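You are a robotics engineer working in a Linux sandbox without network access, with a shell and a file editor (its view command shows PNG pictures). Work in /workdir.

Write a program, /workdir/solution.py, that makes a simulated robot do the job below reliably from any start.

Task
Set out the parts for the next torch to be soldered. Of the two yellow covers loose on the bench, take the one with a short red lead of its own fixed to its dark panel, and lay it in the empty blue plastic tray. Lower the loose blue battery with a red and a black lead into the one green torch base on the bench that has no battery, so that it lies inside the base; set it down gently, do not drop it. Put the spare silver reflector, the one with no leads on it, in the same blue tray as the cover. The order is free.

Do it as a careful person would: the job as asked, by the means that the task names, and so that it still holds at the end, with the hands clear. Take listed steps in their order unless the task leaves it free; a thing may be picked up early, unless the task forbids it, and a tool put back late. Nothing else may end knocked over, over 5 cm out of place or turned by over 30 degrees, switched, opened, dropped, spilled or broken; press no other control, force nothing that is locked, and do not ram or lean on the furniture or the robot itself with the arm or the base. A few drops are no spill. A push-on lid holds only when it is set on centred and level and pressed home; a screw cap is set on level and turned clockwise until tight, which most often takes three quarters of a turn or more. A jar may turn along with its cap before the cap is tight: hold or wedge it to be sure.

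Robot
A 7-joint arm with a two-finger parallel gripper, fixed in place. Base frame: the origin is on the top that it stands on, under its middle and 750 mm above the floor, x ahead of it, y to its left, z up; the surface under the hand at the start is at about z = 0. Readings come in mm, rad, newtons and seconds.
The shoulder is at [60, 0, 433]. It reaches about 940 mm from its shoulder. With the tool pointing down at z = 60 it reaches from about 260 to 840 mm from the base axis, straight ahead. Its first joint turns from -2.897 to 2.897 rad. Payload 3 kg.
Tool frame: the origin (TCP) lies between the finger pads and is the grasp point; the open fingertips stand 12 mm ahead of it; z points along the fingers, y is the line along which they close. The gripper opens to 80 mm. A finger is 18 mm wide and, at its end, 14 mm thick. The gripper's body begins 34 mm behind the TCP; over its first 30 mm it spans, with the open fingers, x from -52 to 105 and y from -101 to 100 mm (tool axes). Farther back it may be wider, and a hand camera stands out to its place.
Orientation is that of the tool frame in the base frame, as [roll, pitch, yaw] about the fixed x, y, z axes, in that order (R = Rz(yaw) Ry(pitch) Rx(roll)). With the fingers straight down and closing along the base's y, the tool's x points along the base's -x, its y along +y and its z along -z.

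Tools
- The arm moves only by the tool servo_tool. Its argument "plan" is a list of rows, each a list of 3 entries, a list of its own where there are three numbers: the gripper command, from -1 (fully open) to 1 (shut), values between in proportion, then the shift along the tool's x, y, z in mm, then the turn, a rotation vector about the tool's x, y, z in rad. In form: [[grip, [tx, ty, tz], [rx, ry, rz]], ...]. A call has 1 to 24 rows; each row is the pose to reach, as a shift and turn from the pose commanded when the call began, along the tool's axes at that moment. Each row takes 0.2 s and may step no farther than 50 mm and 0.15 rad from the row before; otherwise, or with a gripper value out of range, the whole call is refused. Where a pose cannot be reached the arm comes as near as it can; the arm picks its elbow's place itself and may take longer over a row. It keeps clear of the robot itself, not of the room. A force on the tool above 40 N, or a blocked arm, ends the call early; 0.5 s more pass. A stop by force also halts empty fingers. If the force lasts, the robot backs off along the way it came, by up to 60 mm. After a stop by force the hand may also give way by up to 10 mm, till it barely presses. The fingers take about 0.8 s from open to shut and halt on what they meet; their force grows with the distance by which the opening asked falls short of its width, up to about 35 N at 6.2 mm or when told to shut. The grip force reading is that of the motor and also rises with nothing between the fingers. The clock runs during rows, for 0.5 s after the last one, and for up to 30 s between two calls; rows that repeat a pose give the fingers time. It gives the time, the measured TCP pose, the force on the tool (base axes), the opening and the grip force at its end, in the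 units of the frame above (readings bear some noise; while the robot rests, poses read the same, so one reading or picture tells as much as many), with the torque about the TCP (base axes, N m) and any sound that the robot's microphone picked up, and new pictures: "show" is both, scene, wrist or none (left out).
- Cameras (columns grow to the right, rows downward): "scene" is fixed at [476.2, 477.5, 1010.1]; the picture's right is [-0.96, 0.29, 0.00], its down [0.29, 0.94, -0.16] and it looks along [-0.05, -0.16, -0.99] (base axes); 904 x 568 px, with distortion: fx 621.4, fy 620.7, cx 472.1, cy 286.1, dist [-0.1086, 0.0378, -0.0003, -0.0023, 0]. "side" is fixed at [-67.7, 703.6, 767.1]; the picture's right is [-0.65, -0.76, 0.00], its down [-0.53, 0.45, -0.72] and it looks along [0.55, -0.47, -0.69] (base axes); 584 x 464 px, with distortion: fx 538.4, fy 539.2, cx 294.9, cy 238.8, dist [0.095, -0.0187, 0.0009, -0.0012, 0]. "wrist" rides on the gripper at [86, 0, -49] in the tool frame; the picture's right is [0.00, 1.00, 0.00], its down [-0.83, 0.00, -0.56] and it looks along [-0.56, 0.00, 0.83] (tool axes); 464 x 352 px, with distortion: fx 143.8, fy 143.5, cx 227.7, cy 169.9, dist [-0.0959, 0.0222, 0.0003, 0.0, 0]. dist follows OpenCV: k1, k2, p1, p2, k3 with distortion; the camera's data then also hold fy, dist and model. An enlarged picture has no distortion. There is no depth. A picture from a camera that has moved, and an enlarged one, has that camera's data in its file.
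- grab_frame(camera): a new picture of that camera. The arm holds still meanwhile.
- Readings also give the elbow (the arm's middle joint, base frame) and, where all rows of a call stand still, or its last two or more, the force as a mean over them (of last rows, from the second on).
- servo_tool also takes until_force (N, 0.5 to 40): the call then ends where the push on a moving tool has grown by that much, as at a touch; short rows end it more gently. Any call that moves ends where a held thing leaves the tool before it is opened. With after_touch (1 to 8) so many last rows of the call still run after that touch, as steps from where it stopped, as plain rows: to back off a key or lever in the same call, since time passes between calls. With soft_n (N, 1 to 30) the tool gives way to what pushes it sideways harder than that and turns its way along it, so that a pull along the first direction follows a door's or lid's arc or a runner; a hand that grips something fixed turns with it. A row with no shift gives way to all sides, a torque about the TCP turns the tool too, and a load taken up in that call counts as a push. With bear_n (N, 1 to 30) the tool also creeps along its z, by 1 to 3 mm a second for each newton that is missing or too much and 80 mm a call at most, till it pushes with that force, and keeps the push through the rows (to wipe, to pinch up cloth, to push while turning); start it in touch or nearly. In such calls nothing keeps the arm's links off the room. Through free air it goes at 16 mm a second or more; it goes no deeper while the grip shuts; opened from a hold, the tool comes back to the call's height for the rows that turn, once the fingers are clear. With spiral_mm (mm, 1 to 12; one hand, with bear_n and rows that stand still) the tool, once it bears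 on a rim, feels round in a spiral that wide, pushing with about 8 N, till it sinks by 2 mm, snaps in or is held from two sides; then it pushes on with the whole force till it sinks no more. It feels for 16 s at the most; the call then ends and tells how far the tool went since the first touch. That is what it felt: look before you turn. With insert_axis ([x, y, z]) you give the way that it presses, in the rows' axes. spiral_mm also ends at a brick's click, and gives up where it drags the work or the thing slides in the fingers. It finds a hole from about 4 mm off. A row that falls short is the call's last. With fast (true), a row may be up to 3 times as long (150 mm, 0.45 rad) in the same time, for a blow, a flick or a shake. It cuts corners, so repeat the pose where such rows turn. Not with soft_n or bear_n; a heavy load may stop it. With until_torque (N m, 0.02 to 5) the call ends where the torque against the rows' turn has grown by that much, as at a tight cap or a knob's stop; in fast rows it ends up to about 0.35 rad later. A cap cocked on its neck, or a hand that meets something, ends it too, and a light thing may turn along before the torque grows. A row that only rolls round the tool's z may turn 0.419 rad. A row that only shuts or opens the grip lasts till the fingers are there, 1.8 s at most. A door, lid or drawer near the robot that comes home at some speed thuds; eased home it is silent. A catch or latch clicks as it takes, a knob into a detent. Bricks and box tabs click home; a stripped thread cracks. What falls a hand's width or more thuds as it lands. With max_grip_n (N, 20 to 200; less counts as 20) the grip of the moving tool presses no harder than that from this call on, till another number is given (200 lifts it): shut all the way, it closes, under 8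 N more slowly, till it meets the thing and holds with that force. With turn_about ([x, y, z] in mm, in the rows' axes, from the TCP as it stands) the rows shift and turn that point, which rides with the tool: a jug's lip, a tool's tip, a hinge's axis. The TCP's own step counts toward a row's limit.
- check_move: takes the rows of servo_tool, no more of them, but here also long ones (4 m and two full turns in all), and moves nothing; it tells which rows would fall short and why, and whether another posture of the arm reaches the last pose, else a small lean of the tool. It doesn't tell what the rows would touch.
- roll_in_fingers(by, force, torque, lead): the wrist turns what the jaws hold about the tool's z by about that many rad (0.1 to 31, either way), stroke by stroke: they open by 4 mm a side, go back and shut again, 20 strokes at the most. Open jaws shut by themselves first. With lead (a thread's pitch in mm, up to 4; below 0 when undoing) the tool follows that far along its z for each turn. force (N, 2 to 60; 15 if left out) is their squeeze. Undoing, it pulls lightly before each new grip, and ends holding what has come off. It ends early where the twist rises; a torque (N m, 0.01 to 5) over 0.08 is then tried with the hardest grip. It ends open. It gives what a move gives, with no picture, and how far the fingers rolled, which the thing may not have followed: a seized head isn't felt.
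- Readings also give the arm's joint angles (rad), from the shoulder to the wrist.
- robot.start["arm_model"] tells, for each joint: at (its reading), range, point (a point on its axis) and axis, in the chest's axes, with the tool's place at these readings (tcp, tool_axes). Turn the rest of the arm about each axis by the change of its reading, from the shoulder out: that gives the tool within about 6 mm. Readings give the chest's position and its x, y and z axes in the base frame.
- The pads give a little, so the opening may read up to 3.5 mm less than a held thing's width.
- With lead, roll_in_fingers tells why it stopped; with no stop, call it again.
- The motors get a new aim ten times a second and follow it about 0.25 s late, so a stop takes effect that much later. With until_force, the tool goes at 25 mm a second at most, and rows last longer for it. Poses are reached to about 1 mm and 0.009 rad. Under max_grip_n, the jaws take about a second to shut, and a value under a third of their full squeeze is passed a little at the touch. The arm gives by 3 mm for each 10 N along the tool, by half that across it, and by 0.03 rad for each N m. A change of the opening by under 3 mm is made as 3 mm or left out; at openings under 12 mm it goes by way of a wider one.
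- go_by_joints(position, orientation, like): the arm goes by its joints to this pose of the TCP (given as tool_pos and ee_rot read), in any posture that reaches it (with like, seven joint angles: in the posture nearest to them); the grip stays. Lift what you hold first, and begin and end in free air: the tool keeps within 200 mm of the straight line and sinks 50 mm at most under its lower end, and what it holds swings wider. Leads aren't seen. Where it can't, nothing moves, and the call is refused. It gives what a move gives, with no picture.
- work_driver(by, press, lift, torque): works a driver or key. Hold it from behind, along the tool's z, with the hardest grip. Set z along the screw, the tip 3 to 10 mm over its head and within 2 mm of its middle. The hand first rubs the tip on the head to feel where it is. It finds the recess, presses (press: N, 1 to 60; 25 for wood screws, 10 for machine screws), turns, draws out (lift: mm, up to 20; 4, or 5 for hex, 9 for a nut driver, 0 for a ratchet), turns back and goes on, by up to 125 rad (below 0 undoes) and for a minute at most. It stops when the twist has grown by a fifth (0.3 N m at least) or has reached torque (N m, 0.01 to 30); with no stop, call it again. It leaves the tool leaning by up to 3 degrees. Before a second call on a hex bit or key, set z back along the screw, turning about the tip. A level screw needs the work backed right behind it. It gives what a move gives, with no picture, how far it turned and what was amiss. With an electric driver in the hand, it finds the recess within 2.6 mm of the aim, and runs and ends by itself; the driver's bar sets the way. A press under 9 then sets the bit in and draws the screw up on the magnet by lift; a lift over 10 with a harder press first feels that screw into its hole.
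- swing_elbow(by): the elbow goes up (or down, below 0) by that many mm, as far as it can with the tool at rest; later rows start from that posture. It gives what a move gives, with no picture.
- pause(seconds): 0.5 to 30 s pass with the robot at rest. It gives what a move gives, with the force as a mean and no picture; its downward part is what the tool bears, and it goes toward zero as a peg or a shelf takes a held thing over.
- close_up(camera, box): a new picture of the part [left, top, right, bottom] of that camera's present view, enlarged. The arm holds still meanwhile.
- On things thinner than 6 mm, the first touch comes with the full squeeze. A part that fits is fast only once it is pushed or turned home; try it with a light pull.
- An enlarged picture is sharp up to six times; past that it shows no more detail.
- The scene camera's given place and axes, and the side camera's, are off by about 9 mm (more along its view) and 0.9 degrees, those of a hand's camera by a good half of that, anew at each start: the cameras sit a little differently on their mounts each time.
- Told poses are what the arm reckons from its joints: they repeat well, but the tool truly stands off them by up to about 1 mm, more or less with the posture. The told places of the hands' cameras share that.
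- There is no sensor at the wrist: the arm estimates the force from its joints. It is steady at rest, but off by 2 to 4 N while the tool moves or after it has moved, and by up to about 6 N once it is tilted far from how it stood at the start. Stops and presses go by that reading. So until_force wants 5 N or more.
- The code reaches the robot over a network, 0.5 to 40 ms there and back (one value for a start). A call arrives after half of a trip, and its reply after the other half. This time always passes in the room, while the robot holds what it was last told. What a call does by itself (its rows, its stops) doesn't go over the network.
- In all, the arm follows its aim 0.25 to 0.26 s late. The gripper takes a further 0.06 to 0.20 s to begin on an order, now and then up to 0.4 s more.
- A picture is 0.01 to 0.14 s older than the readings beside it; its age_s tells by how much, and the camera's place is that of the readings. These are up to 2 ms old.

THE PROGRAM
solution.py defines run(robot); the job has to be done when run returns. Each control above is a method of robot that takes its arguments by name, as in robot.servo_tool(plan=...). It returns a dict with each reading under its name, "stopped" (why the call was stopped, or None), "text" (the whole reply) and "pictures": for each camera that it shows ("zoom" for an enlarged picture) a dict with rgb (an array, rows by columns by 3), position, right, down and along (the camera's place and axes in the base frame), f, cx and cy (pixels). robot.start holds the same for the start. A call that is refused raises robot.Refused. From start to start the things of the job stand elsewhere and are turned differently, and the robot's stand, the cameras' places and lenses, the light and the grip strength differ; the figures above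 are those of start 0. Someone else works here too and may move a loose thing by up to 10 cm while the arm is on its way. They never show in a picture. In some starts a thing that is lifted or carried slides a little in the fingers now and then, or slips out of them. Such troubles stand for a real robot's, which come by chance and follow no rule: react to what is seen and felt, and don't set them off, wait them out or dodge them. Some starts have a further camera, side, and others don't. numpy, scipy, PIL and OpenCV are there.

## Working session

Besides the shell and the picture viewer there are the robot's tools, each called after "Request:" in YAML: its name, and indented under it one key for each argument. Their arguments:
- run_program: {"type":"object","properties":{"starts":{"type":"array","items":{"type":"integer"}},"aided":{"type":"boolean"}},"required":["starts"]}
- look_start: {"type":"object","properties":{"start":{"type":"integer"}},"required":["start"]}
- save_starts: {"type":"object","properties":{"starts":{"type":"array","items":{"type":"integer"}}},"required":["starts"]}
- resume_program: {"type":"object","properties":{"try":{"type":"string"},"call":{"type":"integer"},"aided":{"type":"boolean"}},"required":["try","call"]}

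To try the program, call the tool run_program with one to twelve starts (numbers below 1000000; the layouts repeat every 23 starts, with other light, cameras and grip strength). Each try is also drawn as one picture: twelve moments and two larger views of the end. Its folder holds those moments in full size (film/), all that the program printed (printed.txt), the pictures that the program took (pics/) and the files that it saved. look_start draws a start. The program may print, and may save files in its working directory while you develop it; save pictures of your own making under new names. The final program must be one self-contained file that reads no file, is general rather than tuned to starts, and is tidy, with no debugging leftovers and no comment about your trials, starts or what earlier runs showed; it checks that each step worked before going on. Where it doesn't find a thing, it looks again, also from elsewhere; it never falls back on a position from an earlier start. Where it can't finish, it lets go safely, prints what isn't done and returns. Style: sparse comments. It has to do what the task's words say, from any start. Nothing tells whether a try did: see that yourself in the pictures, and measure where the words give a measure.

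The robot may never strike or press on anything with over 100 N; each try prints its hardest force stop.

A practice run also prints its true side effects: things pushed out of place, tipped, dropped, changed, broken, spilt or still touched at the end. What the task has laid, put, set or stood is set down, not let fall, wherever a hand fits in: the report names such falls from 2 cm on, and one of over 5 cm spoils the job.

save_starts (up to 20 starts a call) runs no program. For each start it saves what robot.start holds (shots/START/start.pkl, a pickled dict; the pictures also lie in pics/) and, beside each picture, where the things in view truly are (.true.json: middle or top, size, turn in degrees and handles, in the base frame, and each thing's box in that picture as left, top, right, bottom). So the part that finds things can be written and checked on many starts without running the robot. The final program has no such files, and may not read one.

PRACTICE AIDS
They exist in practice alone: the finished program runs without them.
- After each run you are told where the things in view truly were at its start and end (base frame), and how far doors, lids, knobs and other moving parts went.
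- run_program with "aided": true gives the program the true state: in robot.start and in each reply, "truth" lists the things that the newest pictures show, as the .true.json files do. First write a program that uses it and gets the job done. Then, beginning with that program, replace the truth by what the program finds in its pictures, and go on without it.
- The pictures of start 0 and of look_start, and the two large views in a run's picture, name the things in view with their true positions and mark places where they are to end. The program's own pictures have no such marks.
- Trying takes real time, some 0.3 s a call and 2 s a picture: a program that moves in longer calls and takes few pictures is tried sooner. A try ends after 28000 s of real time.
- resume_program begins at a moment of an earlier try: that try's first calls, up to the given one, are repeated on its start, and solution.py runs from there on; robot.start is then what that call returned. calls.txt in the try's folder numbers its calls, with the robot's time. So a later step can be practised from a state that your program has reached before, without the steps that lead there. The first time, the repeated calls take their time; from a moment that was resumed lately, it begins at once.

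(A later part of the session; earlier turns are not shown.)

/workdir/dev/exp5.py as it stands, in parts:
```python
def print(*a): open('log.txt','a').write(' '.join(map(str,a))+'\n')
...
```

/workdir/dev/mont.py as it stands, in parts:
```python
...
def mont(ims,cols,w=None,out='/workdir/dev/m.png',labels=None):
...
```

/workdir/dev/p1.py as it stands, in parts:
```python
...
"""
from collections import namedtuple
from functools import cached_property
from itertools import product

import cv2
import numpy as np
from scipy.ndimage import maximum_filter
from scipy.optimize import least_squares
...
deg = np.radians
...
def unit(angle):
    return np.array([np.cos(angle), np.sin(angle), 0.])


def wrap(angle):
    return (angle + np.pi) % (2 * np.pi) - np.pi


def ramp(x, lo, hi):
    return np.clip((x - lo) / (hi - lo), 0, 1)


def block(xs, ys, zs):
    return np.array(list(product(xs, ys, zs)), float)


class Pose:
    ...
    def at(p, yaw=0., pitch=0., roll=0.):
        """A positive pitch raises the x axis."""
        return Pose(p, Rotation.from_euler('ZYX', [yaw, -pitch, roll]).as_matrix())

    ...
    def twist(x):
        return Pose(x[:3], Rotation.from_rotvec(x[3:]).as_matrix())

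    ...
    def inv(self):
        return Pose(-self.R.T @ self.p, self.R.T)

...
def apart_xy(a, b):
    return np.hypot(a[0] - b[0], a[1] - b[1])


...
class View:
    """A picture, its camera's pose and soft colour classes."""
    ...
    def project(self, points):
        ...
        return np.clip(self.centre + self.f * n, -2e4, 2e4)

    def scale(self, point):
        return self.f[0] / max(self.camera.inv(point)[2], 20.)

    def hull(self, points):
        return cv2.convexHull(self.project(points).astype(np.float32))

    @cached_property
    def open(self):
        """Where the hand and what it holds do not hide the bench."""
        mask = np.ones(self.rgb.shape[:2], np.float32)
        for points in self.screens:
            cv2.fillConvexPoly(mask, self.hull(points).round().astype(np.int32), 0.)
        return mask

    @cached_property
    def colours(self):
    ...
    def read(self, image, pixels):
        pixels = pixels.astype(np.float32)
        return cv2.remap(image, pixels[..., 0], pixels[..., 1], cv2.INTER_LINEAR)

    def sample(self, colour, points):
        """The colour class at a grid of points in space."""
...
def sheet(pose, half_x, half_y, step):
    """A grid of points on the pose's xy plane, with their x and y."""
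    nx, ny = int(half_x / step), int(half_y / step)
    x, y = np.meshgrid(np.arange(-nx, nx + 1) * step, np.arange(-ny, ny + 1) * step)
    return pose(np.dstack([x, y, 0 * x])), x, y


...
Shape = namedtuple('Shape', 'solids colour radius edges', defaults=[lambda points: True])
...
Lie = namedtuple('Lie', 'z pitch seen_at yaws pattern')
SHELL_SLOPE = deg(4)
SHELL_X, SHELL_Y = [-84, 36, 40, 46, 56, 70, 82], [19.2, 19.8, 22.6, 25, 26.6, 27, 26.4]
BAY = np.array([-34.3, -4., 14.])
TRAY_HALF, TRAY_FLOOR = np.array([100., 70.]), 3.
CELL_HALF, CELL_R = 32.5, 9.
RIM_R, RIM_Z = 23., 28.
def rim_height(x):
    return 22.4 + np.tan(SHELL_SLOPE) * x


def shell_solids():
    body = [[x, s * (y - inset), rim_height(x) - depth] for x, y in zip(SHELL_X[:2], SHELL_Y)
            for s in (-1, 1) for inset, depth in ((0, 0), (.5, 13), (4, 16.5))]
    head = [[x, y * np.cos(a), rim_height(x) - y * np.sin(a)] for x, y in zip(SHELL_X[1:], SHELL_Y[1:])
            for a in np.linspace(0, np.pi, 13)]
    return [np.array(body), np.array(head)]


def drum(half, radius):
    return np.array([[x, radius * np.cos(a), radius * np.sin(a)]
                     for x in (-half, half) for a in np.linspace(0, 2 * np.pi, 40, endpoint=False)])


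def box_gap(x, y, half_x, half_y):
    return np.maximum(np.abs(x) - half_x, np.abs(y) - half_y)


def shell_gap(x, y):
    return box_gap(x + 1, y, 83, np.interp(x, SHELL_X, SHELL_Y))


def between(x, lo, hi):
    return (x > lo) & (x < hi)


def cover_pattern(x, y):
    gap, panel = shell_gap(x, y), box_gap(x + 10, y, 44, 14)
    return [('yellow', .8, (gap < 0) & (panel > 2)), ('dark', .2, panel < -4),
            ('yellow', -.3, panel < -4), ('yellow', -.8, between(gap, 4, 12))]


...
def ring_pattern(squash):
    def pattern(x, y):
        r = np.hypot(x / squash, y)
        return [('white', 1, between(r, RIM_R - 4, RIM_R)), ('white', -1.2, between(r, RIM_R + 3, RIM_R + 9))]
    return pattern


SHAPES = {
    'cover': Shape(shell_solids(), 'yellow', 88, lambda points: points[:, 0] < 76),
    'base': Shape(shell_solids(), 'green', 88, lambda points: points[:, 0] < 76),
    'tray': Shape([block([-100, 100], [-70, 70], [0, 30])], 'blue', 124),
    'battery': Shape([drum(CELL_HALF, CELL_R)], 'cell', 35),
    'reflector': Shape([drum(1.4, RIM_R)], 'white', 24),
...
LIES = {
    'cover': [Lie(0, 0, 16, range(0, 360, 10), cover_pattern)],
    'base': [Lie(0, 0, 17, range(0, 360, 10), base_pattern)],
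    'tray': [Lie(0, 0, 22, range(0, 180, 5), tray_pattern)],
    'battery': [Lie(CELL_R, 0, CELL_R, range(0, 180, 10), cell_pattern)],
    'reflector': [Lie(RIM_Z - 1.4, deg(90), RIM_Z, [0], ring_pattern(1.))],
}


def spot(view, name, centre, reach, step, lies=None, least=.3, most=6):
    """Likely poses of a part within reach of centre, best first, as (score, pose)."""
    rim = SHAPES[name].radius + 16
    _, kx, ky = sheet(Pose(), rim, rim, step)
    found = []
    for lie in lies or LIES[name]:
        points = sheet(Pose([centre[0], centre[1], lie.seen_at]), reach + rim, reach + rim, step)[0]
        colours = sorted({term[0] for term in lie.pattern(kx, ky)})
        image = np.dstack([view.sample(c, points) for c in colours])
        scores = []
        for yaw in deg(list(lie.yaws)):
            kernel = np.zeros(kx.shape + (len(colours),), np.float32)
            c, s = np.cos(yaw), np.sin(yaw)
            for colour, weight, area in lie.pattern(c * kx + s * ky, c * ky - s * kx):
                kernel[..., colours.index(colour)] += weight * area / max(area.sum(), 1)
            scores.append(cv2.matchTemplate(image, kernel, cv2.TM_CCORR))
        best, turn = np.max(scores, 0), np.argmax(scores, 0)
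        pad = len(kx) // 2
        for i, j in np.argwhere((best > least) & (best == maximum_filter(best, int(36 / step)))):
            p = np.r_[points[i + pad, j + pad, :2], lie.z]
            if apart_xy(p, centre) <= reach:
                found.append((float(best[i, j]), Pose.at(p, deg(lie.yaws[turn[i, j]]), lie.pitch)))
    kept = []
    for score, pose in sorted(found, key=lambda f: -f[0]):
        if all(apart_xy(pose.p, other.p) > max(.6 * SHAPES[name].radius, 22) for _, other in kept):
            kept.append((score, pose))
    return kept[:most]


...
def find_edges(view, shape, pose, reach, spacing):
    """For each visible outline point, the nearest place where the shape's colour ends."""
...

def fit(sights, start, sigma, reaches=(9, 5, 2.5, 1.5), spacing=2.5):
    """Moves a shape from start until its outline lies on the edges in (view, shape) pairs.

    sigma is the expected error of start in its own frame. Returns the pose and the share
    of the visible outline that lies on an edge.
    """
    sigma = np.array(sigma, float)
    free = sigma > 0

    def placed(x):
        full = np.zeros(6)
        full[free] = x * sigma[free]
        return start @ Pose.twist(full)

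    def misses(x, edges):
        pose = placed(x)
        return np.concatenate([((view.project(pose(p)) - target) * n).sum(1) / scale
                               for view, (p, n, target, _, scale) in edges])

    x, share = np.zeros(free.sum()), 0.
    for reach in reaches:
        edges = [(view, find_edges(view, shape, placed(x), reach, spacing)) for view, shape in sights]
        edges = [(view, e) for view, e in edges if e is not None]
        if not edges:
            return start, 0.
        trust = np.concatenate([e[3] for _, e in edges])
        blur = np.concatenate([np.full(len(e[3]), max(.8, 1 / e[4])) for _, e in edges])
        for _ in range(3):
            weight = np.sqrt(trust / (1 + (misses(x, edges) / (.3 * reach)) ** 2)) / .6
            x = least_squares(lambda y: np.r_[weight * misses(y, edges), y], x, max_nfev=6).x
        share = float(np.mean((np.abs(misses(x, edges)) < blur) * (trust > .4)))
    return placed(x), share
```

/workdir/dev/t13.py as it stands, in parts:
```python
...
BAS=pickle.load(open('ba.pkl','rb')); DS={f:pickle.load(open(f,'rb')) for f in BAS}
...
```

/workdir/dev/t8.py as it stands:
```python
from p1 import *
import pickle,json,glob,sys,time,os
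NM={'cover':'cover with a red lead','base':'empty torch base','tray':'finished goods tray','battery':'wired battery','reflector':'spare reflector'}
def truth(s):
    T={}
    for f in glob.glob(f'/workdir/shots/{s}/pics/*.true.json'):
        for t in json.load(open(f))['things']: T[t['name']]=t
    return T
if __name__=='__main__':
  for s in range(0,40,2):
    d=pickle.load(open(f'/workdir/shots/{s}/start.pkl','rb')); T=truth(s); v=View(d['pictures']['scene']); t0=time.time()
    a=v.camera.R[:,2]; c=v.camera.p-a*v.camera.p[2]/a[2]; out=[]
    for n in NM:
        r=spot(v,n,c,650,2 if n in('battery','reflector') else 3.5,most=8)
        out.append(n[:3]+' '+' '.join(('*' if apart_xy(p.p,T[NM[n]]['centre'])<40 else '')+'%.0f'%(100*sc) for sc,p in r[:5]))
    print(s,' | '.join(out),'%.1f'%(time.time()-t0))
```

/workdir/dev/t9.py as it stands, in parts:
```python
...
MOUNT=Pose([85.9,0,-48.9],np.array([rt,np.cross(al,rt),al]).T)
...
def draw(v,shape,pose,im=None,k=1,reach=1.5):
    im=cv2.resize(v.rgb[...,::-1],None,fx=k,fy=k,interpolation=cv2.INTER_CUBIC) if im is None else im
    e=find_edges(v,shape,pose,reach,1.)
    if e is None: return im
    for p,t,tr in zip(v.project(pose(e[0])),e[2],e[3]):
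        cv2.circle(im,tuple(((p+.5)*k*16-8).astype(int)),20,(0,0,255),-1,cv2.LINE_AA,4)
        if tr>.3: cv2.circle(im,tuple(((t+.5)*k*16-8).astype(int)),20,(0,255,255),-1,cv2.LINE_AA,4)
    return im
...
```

```bash
cd /workdir/dev; cat > t15.py <<'E'
from t13 import *
from t8 import NM
import time
def padshape(w,P):
    out=[]
    for s in(-1,1):
        y=lambda *a:s*(w/2+np.array(a))
        out.append(block([P[4]],y(0,P[0]),[P[5],P[2]]))
        out.append(np.vstack([block([P[3],P[4]],y(0,P[1]),[P[5]]),block([P[3],P[4]],y(0),[P[2]])]))
    return Shape([MOUNT.inv(s) for s in out],'dark',0,lambda p:np.abs(MOUNT(p)[:,1])>w/2+2.5)
P=[8.6,7.1,10,-7.2,8.75,-5.6]
FIX={}
E=[]
for f,fix in BAS.items():
    D=DS[f]; BA=Pose(fix[:3],Rotation.from_rotvec(fix[3:]).as_matrix().T)
    S=[(View(D[k]['pic'],Pose()),padshape(D[k]['w'],P)) for k in('pad80',)]
    F,share=fit(S,Pose(),[5,5,5,.005,.005,.005],(14,9,5,2.5,1.5),spacing=1); C=F.inv; FIX[f]=C
    E.append(np.r_[[MOUNT.R@(C(q)-BA(q)) for q in MOUNT.inv([[0,0,60]])][0],MOUNT.R@(C(MOUNT.inv([20,0,170]))-BA(MOUNT.inv([20,0,170]))),share])
def view(f,k):
    v=View(DS[f][k]['pic']); v.camera=v.camera@FIX[f]; return v
if __name__=='__main__':
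  print(np.array(E))
  SIG={'cover':[5,5,1,.01,.01,.1],'base':[5,5,1,.01,.01,.1],'tray':[5,5,1,0,0,.1],'battery':[5,5,.7,0,.01,.1],'reflector':[1,5,5,0,.01,.01]}
  ims=[]
  for n in NM:
    R=[]
    for f in DS:
        d=DS[f][n+'_zoom']; t=d['T'][NM[n]]; v=view(f,n+'_zoom'); t0=time.time()
        r=spot(v,n,np.array(t['centre'])+[10,-8,0],40,2 if n=='tray' else 1.5); t1=time.time()
        p,share=fit([(v,SHAPES[n])],r[0][1],SIG[n]); T=Pose.at(np.array(t['centre'])*[1,1,0],deg(t['yaw']))
        H=Pose(*d['tool'])
        R.append(np.r_[r[0][0],share,T.inv(p.p),np.degrees(wrap(2*(p.yaw-T.yaw))/2 if n not in('cover','base') else wrap(p.yaw-T.yaw)),(H.R.T@((p.p-T.p)*[1,1,0]))[:2],t1-t0,time.time()-t1])
        if len(R)in(1,4): ims.append(draw(v,SHAPES[n],p,k=2))
    print(n); print(np.array(R))
  mont(ims,4,400)
E
python3 t15.py
```

```text
[[-0.46 -0.33 -0.72 -0.69  0.02 -0.67  0.88]
 [-0.11 -0.39  0.62  0.73 -0.56  0.47  0.99]
 [-0.1  -0.39 -0.19  0.01 -0.36 -0.21  0.99]
 [-0.11 -0.15 -0.47  0.7   0.55 -0.61  0.99]
 [-0.15 -0.4   0.4  -0.32  0.09  0.43  0.98]
 [-0.19 -0.66  0.76  0.7  -0.64  0.6   0.98]]
cover
[[ 0.78  0.7   0.27  0.17  1.93  0.16  0.26 -0.17  0.11  0.05]
 [ 0.82  0.64  1.62  1.58  3.29 -1.5   1.57 -1.58  0.11  0.05]
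 [ 0.93  0.75 -1.35  1.79  1.27 -0.89 -1.3  -1.79  0.12  0.05]
 [ 0.8   0.65  2.44  0.68  3.58 -0.73  2.36 -0.69  0.18  0.06]
 [ 0.78  0.72 -0.15  1.19  0.23 -0.87 -0.14 -1.19  0.11  0.05]
 [ 0.82  0.66  1.84  1.03  3.39 -1.1   1.78 -1.03  0.11  0.05]]
base
[[ 0.73  0.68  0.62 -0.65  2.31 -0.48 -0.63  0.62  0.11  0.05]
 [ 0.81  0.59  1.35 -0.15  2.96 -0.53  0.15 -1.35  0.12  0.06]
 [ 0.74  0.89  2.32 -0.69  3.45  0.15 -0.67  2.32  0.12  0.06]
 [ 0.79  0.84  2.23 -0.63  4.37  0.78  0.61 -2.23  0.11  0.05]
 [ 0.74  0.88  2.36 -0.1   2.06  0.56  0.1  -2.36  0.11  0.05]
 [ 0.89  0.59  1.14 -0.67  3.08  0.46  0.64 -1.14  0.13  0.06]]
tray
[[  0.95   0.98   0.13  -1.58   0.32 -89.65  -1.4   -0.64   0.07   0.03]
 [  0.99   1.    -0.19   0.67  -0.67  89.81  -0.19  -0.66   0.06   0.03]
 [  0.98   0.99   0.91  -0.6   -0.42 -89.62  -0.77   0.74   0.06   0.03]
 [  0.97   0.99  -0.34  -0.21   0.31 -89.76  -0.03   0.4    0.06   0.04]
 [  0.97   0.98  -0.29   0.96   0.4   89.63  -0.64  -0.75   0.06   0.03]
 [  0.99   0.99  -0.58   0.09  -0.73  89.55   0.55  -0.16   0.06   0.03]]
battery
[[ 0.99  1.   -1.22 -0.54  9.03 -0.06 -1.18  0.54  0.02  0.03]
 [ 0.98  1.    0.78  0.33  9.05 -0.76  0.75 -0.33  0.03  0.03]
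 [ 0.97  1.   -0.9   0.04  8.68 -0.13 -0.87 -0.04  0.02  0.03]
 [ 1.    1.    0.6  -0.81  9.48  0.14  0.58  0.81  0.02  0.03]
 [ 0.97  0.99 -0.7  -0.42  8.86 -0.19 -0.68  0.42  0.02  0.03]
 [ 0.99  1.    0.62  0.08  8.75  0.05  0.6  -0.08  0.02  0.03]]
reflector
[[  0.86   1.     0.58  -0.79  27.3   84.03  -0.55  -0.79   0.01   0.03]
 [  0.83   1.     0.02   0.36  26.76 -29.71   0.03  -0.36   0.01   0.03]
 [  0.86   1.    -1.36  -0.57  26.16  18.65  -1.15   0.88   0.01   0.03]
 [  0.86   1.    -0.33   0.23  26.98  -1.39   0.22  -0.34   0.01   0.03]
 [  0.85   1.    -0.35  -0.04  26.34  57.65  -0.12  -0.33   0.01   0.03]
 [  0.8    1.     0.24   0.36  25.8   32.99   0.3   -0.3    0.01   0.03]]
```

View /workdir/dev/m.png

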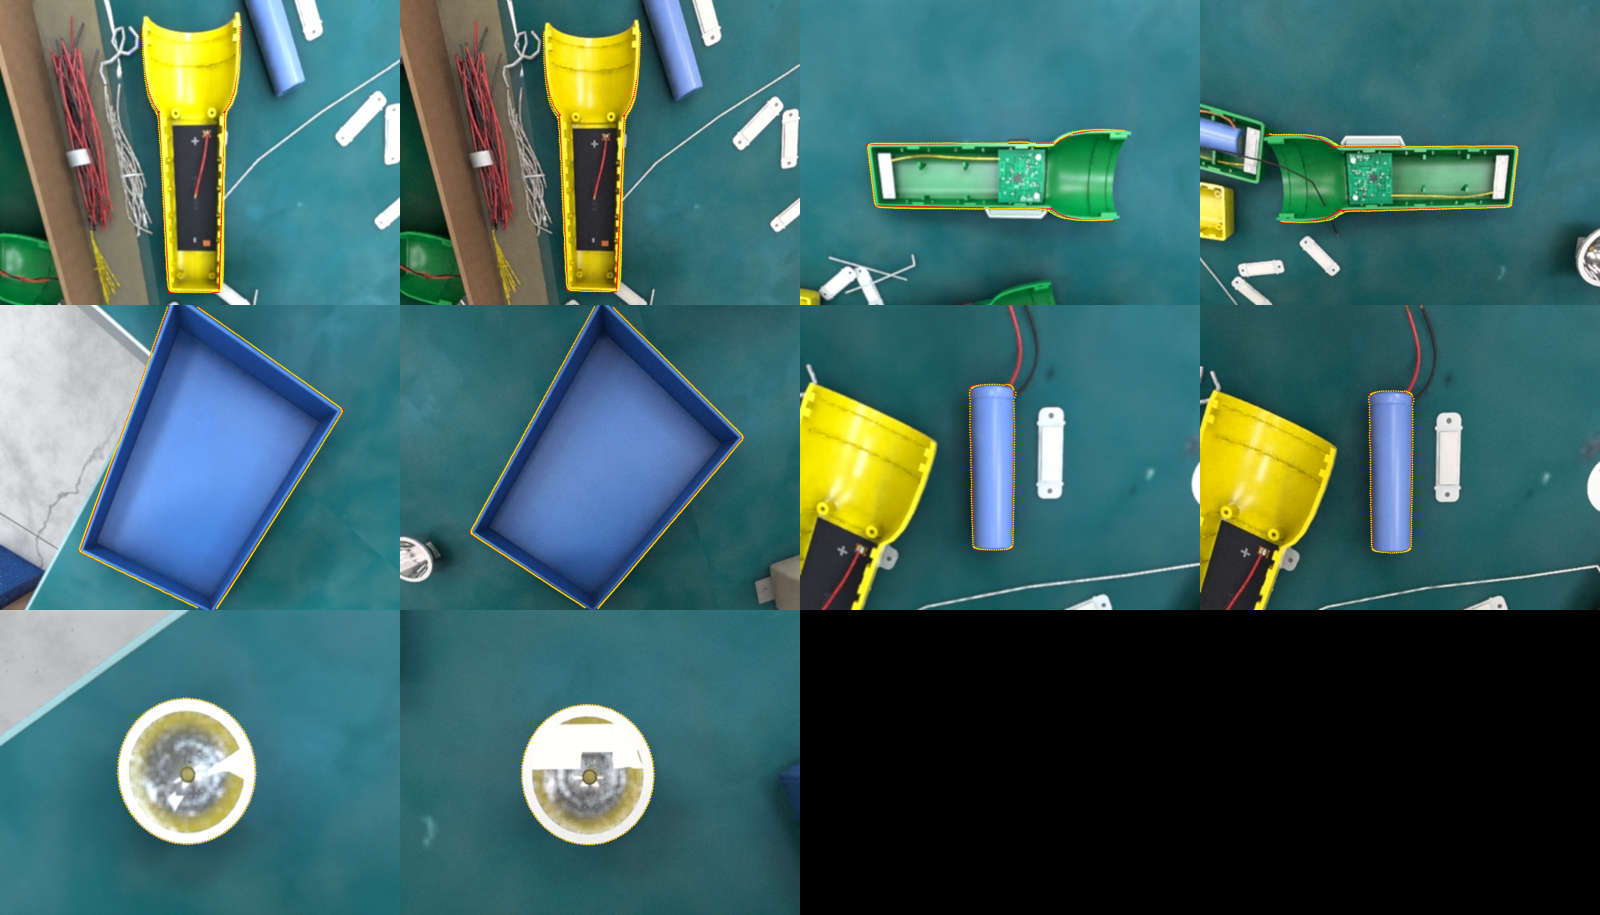

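```bash
cd /workdir/dev; cat > t16.py <<'E'
from t15 import *
import p1
def solids(P):
    X=[P[0],36,40,46,56,70,82]; Y=P[1:8]; rim=lambda x:P[8]+P[9]/100*x
    body=[[x,s*(y-inset),rim(x)-depth] for x,y in zip(X[:2],Y) for s in(-1,1) for inset,depth in((0,0),(P[10],P[11]),(4,P[12]))]
    head=[[x,y*np.cos(a),rim(x)-y*np.sin(a)*P[13]/10] for x,y in zip(X[1:],Y[1:]) for a in np.linspace(0,np.pi,13)]
    return [np.array(body),np.array(head)]
def baview(f,k):
    fix=BAS[f]; v=View(DS[f][k]['pic']); v.camera=v.camera@Pose(fix[:3],Rotation.from_rotvec(fix[3:]).as_matrix().T); return v
for n in('base','cover'):
    P=np.array([-84,19.2,19.8,22.6,25,26.6,27,26.4,22.4,7,.5,13,16.5,10]); P0=P.copy()
    V={f:[baview(f,k) for k in [n+'_zoom']+['ba%d'%i for i in range(6)]] for f in DS}
    T={f:Pose.at(np.array(DS[f][n+'_zoom']['T'][NM[n]]['centre'])*[1,1,0],deg(DS[f][n+'_zoom']['T'][NM[n]]['yaw'])) for f in DS}
    Q=dict(T)
    for it in range(5):
        sh=SHAPES[n]._replace(solids=solids(P)); A=[];B=[]; shares=[]
        for f in DS:
            Q[f],share=fit([(v,sh) for v in V[f]],T[f],[.1,2,0,0,.0,.02],(2.5,1.5)); shares.append(np.r_[share,T[f].inv(Q[f].p)[:2],np.degrees(wrap(Q[f].yaw-T[f].yaw))])
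            for v in V[f]:
                e=find_edges(v,sh,Q[f],2,2.5)
                if e is None: continue
                p,nn,t,tr,sc=e; q=v.project(Q[f](p))
                def dist(P):
                    H=[v.hull(Q[f](s)) for s in solids(P)]
                    return np.array([max(cv2.pointPolygonTest(h,(float(x),float(y)),True) for h in H) for x,y in t])/sc
                d=dist(P); w=np.sqrt(tr/(1+(d/.7)**2))
                J=np.array([(dist(P+.2*np.eye(len(P))[i])-d)/.2 for i in range(len(P))]).T
                A.append(J*w[:,None]); B.append(-d*w)
        A=np.vstack(A+[np.eye(len(P))*1.5]); B=np.concatenate(B+[(P0-P)*1.5]); P=P+np.linalg.lstsq(A,B,rcond=None)[0]
    print(n,P,np.std(B)); print(np.array(shares))
E
python3 t16.py
```

```text
base [-83.08  20.2   21.    24.06  26.23  27.39  27.51  26.64  21.11   6.88
   2.15  13.7   13.86   9.99] 0.4082368664229897
[[ 0.61 -0.17  0.96  0.14]
 [ 0.69  0.02  0.67 -0.25]
 [ 0.73  0.33 -0.48  0.1 ]
 [ 0.76  0.14  0.02  0.6 ]
 [ 0.72  0.27 -0.39  0.92]
 [ 0.77 -0.02  0.07 -0.05]]
cover [-83.24  20.37  20.74  24.22  26.31  27.48  27.46  26.46  21.14   6.25
   2.62  15.06  13.85   9.01] 0.40489778993966336
[[ 0.77  0.04 -0.42  0.77]
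 [ 0.78 -0.02  0.79 -0.54]
 [ 0.72  0.02  0.82 -0.87]
 [ 0.81  0.11  0.31 -0.5 ]
 [ 0.71  0.02 -0.05 -0.21]
 [ 0.81 -0.08  0.19 -0.86]]
```

```bash
cd /workdir/dev; python3 - <<'E'
s=open('p1.py').read()
s=s.replace("""from collections import namedtuple
from functools import cached_property
from itertools import product
""","""from collections import namedtuple
from copy import copy
from functools import cached_property
from itertools import product
""").replace("from scipy.ndimage import maximum_filter","from scipy.linalg import eigh\nfrom scipy.ndimage import maximum_filter")
s=s.replace("""def block(xs""","""def between(x, lo, hi):
    return (x > lo) & (x < hi)


def circle(radius, n=12):
    return np.array([radius * unit(a) for a in np.linspace(0, 2 * np.pi, n, endpoint=False)])


def block(xs""").replace("""def between(x, lo, hi):
    return (x > lo) & (x < hi)


def cover_pattern""","def cover_pattern")
s=s.replace("""    @cached_property
    def open(self):""","""    def behind(self, solids):
        view = copy(self)
        view.screens = self.screens + list(solids)
        view.__dict__.pop('open', None)
        return view

    @cached_property
    def open(self):""")
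s=s.replace("""SHELL_X, SHELL_Y = [-84, 36, 40, 46, 56, 70, 82], [19.2, 19.8, 22.6, 25, 26.6, 27, 26.4]""","""SHELL_X, SHELL_Y = [-83.2, 36, 40, 46, 56, 70, 82], [20.3, 20.9, 24.1, 26.3, 27.4, 27.5, 26.5]
LEAD_PAD = np.array([27., -8., 13.])""")
s=s.replace("return 22.4 + np.tan(SHELL_SLOPE) * x","return 21.2 + np.tan(SHELL_SLOPE) * x")
s=s.replace("((0, 0), (.5, 13), (4, 16.5))","((0, 0), (2.3, 14))")
s=s.replace("box_gap(x + 1, y, 83,","box_gap(x, y, 83,")
s=s.replace("""    return np.array([[x, radius * np.cos(a), radius * np.sin(a)]
                     for x in (-half, half) for a in np.linspace(0, 2 * np.pi, 40, endpoint=False)])""","""    return np.array([[x, y, z] for x in (-half, half) for y, z, _ in circle(radius, 40)])""")
s=s.replace("""    'reflector': [Lie(RIM_Z - 1.4, deg(90), RIM_Z, [0], ring_pattern(1.))],
}""","""    'reflector': [Lie(RIM_Z - 1.4, deg(90), RIM_Z, [0], ring_pattern(1.)),
                  Lie(20.5, deg(27), 21, range(0, 360, 15), ring_pattern(.45)),
                  Lie(1.4, deg(-90), 3, [0], ring_pattern(1.))],
}""")
s=s.replace("def spot(view, name, centre, reach, step, lies=None, least=.3, most=6):","def spot(view, name, centre, reach, step, lies, least=.3, most=10):").replace("for lie in lies or LIES[name]:","for lie in lies:")
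a=s.index("def fit(")
s=s[:a]+'''def fit(sights, start, sigma, reaches=(9, 5, 2.5, 1.5), spacing=2.5):
    """Moves a shape from start until its outline lies on the edges in (view, shape) pairs.

    sigma is the expected error of start in its own frame. Returns the pose and the share
    of the visible outline that lies on an edge, in the direction where that is least.
    """
    sigma = np.array(sigma, float)
    free = sigma > 0

    def placed(x):
        full = np.zeros(6)
        full[free] = x * sigma[free]
        return start @ Pose.twist(full)

    def misses(pose):
        return np.concatenate([((view.project(pose(p)) - target) * n).sum(1) / scale
                               for view, (p, n, target, _, scale) in edges])

    x = np.zeros(free.sum())
    for reach in reaches:
        edges = [(view, find_edges(view, shape, placed(x), reach, spacing)) for view, shape in sights]
        edges = [(view, e) for view, e in edges if e is not None]
        if not edges:
            return start, 0.
        trust = np.concatenate([e[3] for _, e in edges])
        for _ in range(3):
            weight = np.sqrt(trust / (1 + (misses(placed(x)) / (.3 * reach)) ** 2)) / .6
            x = least_squares(lambda y: np.r_[weight * misses(placed(y)), y], x, max_nfev=6).x
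    pose = placed(x)
    miss = misses(pose)
    slopes = np.array([misses(pose + shift) - miss for shift in np.eye(3)[:2]])
    on_edge = (np.abs(miss) < 1.2) & (trust > .4)
    share = eigh(slopes * on_edge @ slopes.T + np.eye(2), slopes @ slopes.T + np.eye(2), eigvals_only=True)[0]
    return pose, float(min(share, on_edge.mean()))


# ---------------------------------------------------------------- telling look-alikes apart

def level(pose, z):
    return Pose.at([pose.p[0], pose.p[1], z], pose.yaw)


def coverage(view, colour, pose, area, half=110):
    """The share of an area on the pose's plane that has the colour."""
    points, x, y = sheet(pose, half, half, 2.)
    inside = area(x, y)
    return float(view.sample(colour, points)[inside].mean())


def lead_run(view, pose, radii, area=lambda x, y: True):
    """The share of circles round the pose that a red lead crosses."""
    points, x, y = sheet(pose, max(radii) + 1, max(radii) + 1, .5)
    red, r = view.sample('red', points) * area(x, y), np.hypot(x, y)
    return float(np.mean([red[np.abs(r - radius) < 1].max() for radius in radii]))


def on_bench(view, name, pose):
    """How far the part is ringed by the bench's mat or the tray's floor."""
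    gap = {'tray': lambda x, y: box_gap(x, y, *TRAY_HALF),
           'battery': lambda x, y: box_gap(x, y, CELL_HALF, CELL_R),
           'reflector': lambda x, y: np.hypot(x, y) - RIM_R}.get(name, shell_gap)
    grounds = ['mat'] if name == 'tray' else ['mat', 'blue']
    return sum(coverage(view, ground, level(pose, 8), lambda x, y: between(gap(x, y), 8, 26), 130)
               for ground in grounds)


def has_own_lead(view, cover):
    inside = lambda x, y: np.abs(y + LEAD_PAD[1]) < 15
    return ramp(lead_run(view, cover @ Pose(LEAD_PAD), range(4, 30, 2), inside), .45, .8)


def is_empty(view, base):
    return ramp(coverage(view, 'cell', base @ Pose(BAY), lambda x, y: box_gap(x, y, 30, 12) < 0, 32), .3, .1)


def is_loose(view, battery):
    sides = [coverage(view, 'green', level(battery, 16),
                      lambda x, y: (np.abs(x) < 30) & between(side * y, 10, 18), 32) for side in (-1, 1)]
    return ramp(min(sides) + .3 * max(sides), .6, .3)


def has_no_leads(view, reflector):
    return ramp(lead_run(view, level(reflector, 22), range(25, 37, 2)), .8, .4)


def leads_first(view, battery):
    """The battery's pose with x towards its leads, as far as they show."""
    flipped = battery @ Pose.at([0, 0, 0], np.pi)
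    red = [lead_run(view, level(pose @ Pose([CELL_HALF, 0, 0]), pose.p[2]), range(4, 22, 2), lambda x, y: x > -6)
           for pose in (battery, flipped)]
    return flipped if red[1] > red[0] + .1 else battery


IS_RIGHT = {'cover': has_own_lead, 'base': is_empty, 'battery': is_loose, 'reflector': has_no_leads,
            'tray': lambda view, tray: 1.}
'''
open('p1.py','w').write(s)
E
cat > t17.py <<'E'
from t15 import *
from t8 import truth
def line(v,n,c,reach,step,T):
    out=[]
    for sc,p in spot(v,n,c,reach,step,LIES[n][:1]):
        if apart_xy(p.p,[60,0])>940: continue
        if v.scale(p.p)>1: p,sh=fit([(v,SHAPES[n])],p,SIG[n]); sh='s%.0f'%(100*sh)
        else: sh=''
        out.append((sc,on_bench(v,n,p),IS_RIGHT[n](v,p),apart_xy(p.p,T[NM[n]]['centre'])<40,sh))
    out.sort(key=lambda o:-o[0]*(.3+.7*ramp(o[1],.1,.5))*(.6+.4*o[2]))
    return n[:3]+' '+' '.join('%s%.0f/%.0f/%.0f%s'%('*'*int(o[3]),100*o[0],100*o[1],100*o[2],o[4]) for o in out[:3])
SIG={'cover':[5,5,1,.01,.01,.1],'base':[5,5,1,.01,.01,.1],'tray':[5,5,1,0,0,.1],'battery':[5,5,.7,0,.01,.1],'reflector':[1,5,5,0,.01,.01]}
for f,D in DS.items():
    v=View(D['scene']['pic']); T=D['scene']['T']; a=v.camera.R[:,2]; c=v.camera.p-a*v.camera.p[2]/a[2]
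    print('scene',' | '.join(line(v,n,c,650,2 if n in('battery','reflector') else 3.5,T) for n in NM))
for suffix,reach,step in(('_wide',150,2.),('_zoom',60,1.5)):
  for f,D in DS.items():
    o=[]
    for n,k in [(n,n) for n in NM]+[('cover','cover2'),('base','base2'),('battery','base2'),('reflector','base2')]:
        v=view(f,k+suffix); T=D[k+suffix]['T']; c=T[NM[k]]['centre'] if k in NM else v.camera.p
        o.append(line(v,n,c,reach if k in NM else 150,step,T))
    print(suffix,' | '.join(o))
E
python3 t17.py
```

```text
scene cov 89/62/0 *77/61/0 44/71/0 | bas *80/95/100 48/40/100 57/56/0 | tra *92/86/100 | bat *87/82/100 92/28/43 58/50/0 | ref *97/99/100 78/64/100 52/86/100
scene cov *76/67/0 71/67/0 47/72/0 | bas *71/69/100 51/41/100 54/56/0 | tra *87/97/100 77/0/100 | bat *90/77/100 69/61/96 63/49/100 | ref *92/100/100 60/64/100 51/94/100
scene cov *87/71/0 79/61/0 44/71/0 | bas *70/75/100 44/43/100 59/63/0 | tra *97/100/100 | bat *96/81/100 86/54/0 99/39/0 | ref *89/99/100 45/92/100 41/59/100
scene cov *81/71/0 79/67/0 46/72/0 | bas *81/89/100 50/45/100 54/50/0 | tra *95/97/100 67/22/100 | bat *96/77/100 60/62/100 56/68/100 | ref *85/100/100 71/53/100 47/94/100
scene cov *81/69/0 72/48/0 42/70/0 | bas *61/114/100 36/57/100 49/62/0 | tra *76/91/100 | bat *96/80/100 79/68/100 97/46/32 | ref *90/108/100 49/96/100 42/65/100
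scene cov *79/71/17 77/65/0 45/72/0 | bas *90/100/100 42/81/100 41/68/100 | tra *97/96/100 56/6/100 35/0/100 | bat *89/77/100 60/52/100 55/56/100 | ref *95/100/100 76/56/100 51/92/100
_wide cov *78/65/43 40/65/0 42/36/0 | bas *72/99/100 47/43/100 31/76/100 | tra *91/72/100 | bat *96/81/100 | ref *92/98/100 | cov 89/66/0 39/55/0 39/78/0 | bas 52/62/0 36/27/49 | bat 77/54/91 64/40/100 | ref 41/58/100 35/80/100 31/65/100
_wide cov *80/62/78 40/63/0 31/63/0 | bas *84/68/100 35/28/100 | tra *98/96/100 | bat *97/80/100 | ref *87/100/100 | cov 89/64/0 40/54/0 39/77/0 | bas 58/61/0 35/26/100 | bat 80/49/2 59/29/100 | ref 42/57/100 35/82/100
_wide cov *91/68/0 39/66/0 39/45/0 | bas *75/78/100 | tra *98/94/100 | bat *97/84/100 | ref *82/99/100 | cov 84/65/0 40/60/0 39/81/0 | bas 56/62/0 36/29/100 | bat 68/34/100 80/55/0 | ref 37/60/100 33/87/100
_wide cov *79/64/47 40/65/0 44/35/0 | bas *80/89/100 33/58/100 39/57/0 | tra *95/91/100 | bat *96/80/100 | ref *86/100/100 | cov 90/65/2 41/54/0 40/78/0 | bas 47/54/0 41/56/0 35/27/100 | bat 80/46/53 59/32/100 | ref 36/56/100 32/84/100
_wide cov *76/66/18 39/66/0 38/44/0 | bas *75/99/100 33/54/100 35/63/84 | tra *93/95/100 | bat *95/81/100 | ref *91/101/100 | cov 88/67/0 40/56/0 44/45/0 | bas 34/50/100 35/64/74 49/61/0 | bat 84/56/49 66/31/100 | ref 35/58/100
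_wide cov *81/68/17 41/67/0 45/36/0 | bas *91/99/100 48/82/100 | tra *98/91/100 | bat *98/81/100 | ref *76/100/100 | cov 90/66/0 41/56/0 39/78/0 | bas 54/62/0 31/28/100 | bat 79/53/18 64/34/100 | ref 
_zoom cov *78/53/100s96 | bas *73/100/100s92 31/57/100s14 | tra *95/65/100s100 | bat *99/84/100s100 | ref *86/98/100s100 31/29/100s5 | cov 87/52/24s59 37/40/0s7 37/32/0s8 | bas 54/66/0s84 | bat 44/57/23s78 | ref 41/41/100s6 43/48/0s17
_zoom cov *82/56/100s95 | bas *82/69/100s99 | tra *99/96/100s100 | bat *98/84/100s100 | ref *87/100/100s100 | cov 89/50/26s78 39/34/0s11 38/34/0s13 | bas 59/63/0s99 | bat 76/54/0s82 | ref 34/28/100s10 35/39/6s40
_zoom cov *92/67/100s97 36/32/0s7 | bas *75/79/100s95 | tra *98/93/100s100 | bat *97/85/100s100 | ref *86/99/100s100 | cov 84/61/2s74 38/60/0s11 39/41/0s13 | bas 58/67/0s98 | bat 73/58/0s86 | ref 47/36/100s9 34/66/44s19
_zoom cov *80/58/100s99 | bas *79/91/100s99 | tra *97/84/100s100 | bat *99/84/100s100 | ref *89/100/100s100 | cov 91/51/14s78 39/43/0s8 39/36/0s9 | bas 50/57/0s98 33/42/100s8 42/29/100s15 | bat 80/51/19s82 | ref 52/36/100s8 37/52/0s17
_zoom cov *78/68/100s93 | bas *73/100/100s99 | tra *97/97/100s99 | bat *97/84/100s100 | ref *89/102/100s100 | cov 85/64/3s65 37/58/0s9 37/46/0s12 | bas 41/42/100s9 39/53/57s13 52/63/0s83 | bat 74/60/35s89 | ref 37/64/39s18 37/36/100s9
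_zoom cov *82/60/100s100 | bas *88/100/100s99 | tra *99/91/100s100 | bat *99/85/100s100 | ref *82/100/100s100 | cov 90/58/19s82 38/50/0s9 39/35/0s13 | bas 57/66/0s99 | bat 75/57/5s84 | ref 33/40/100s9 32/58/0s21
```

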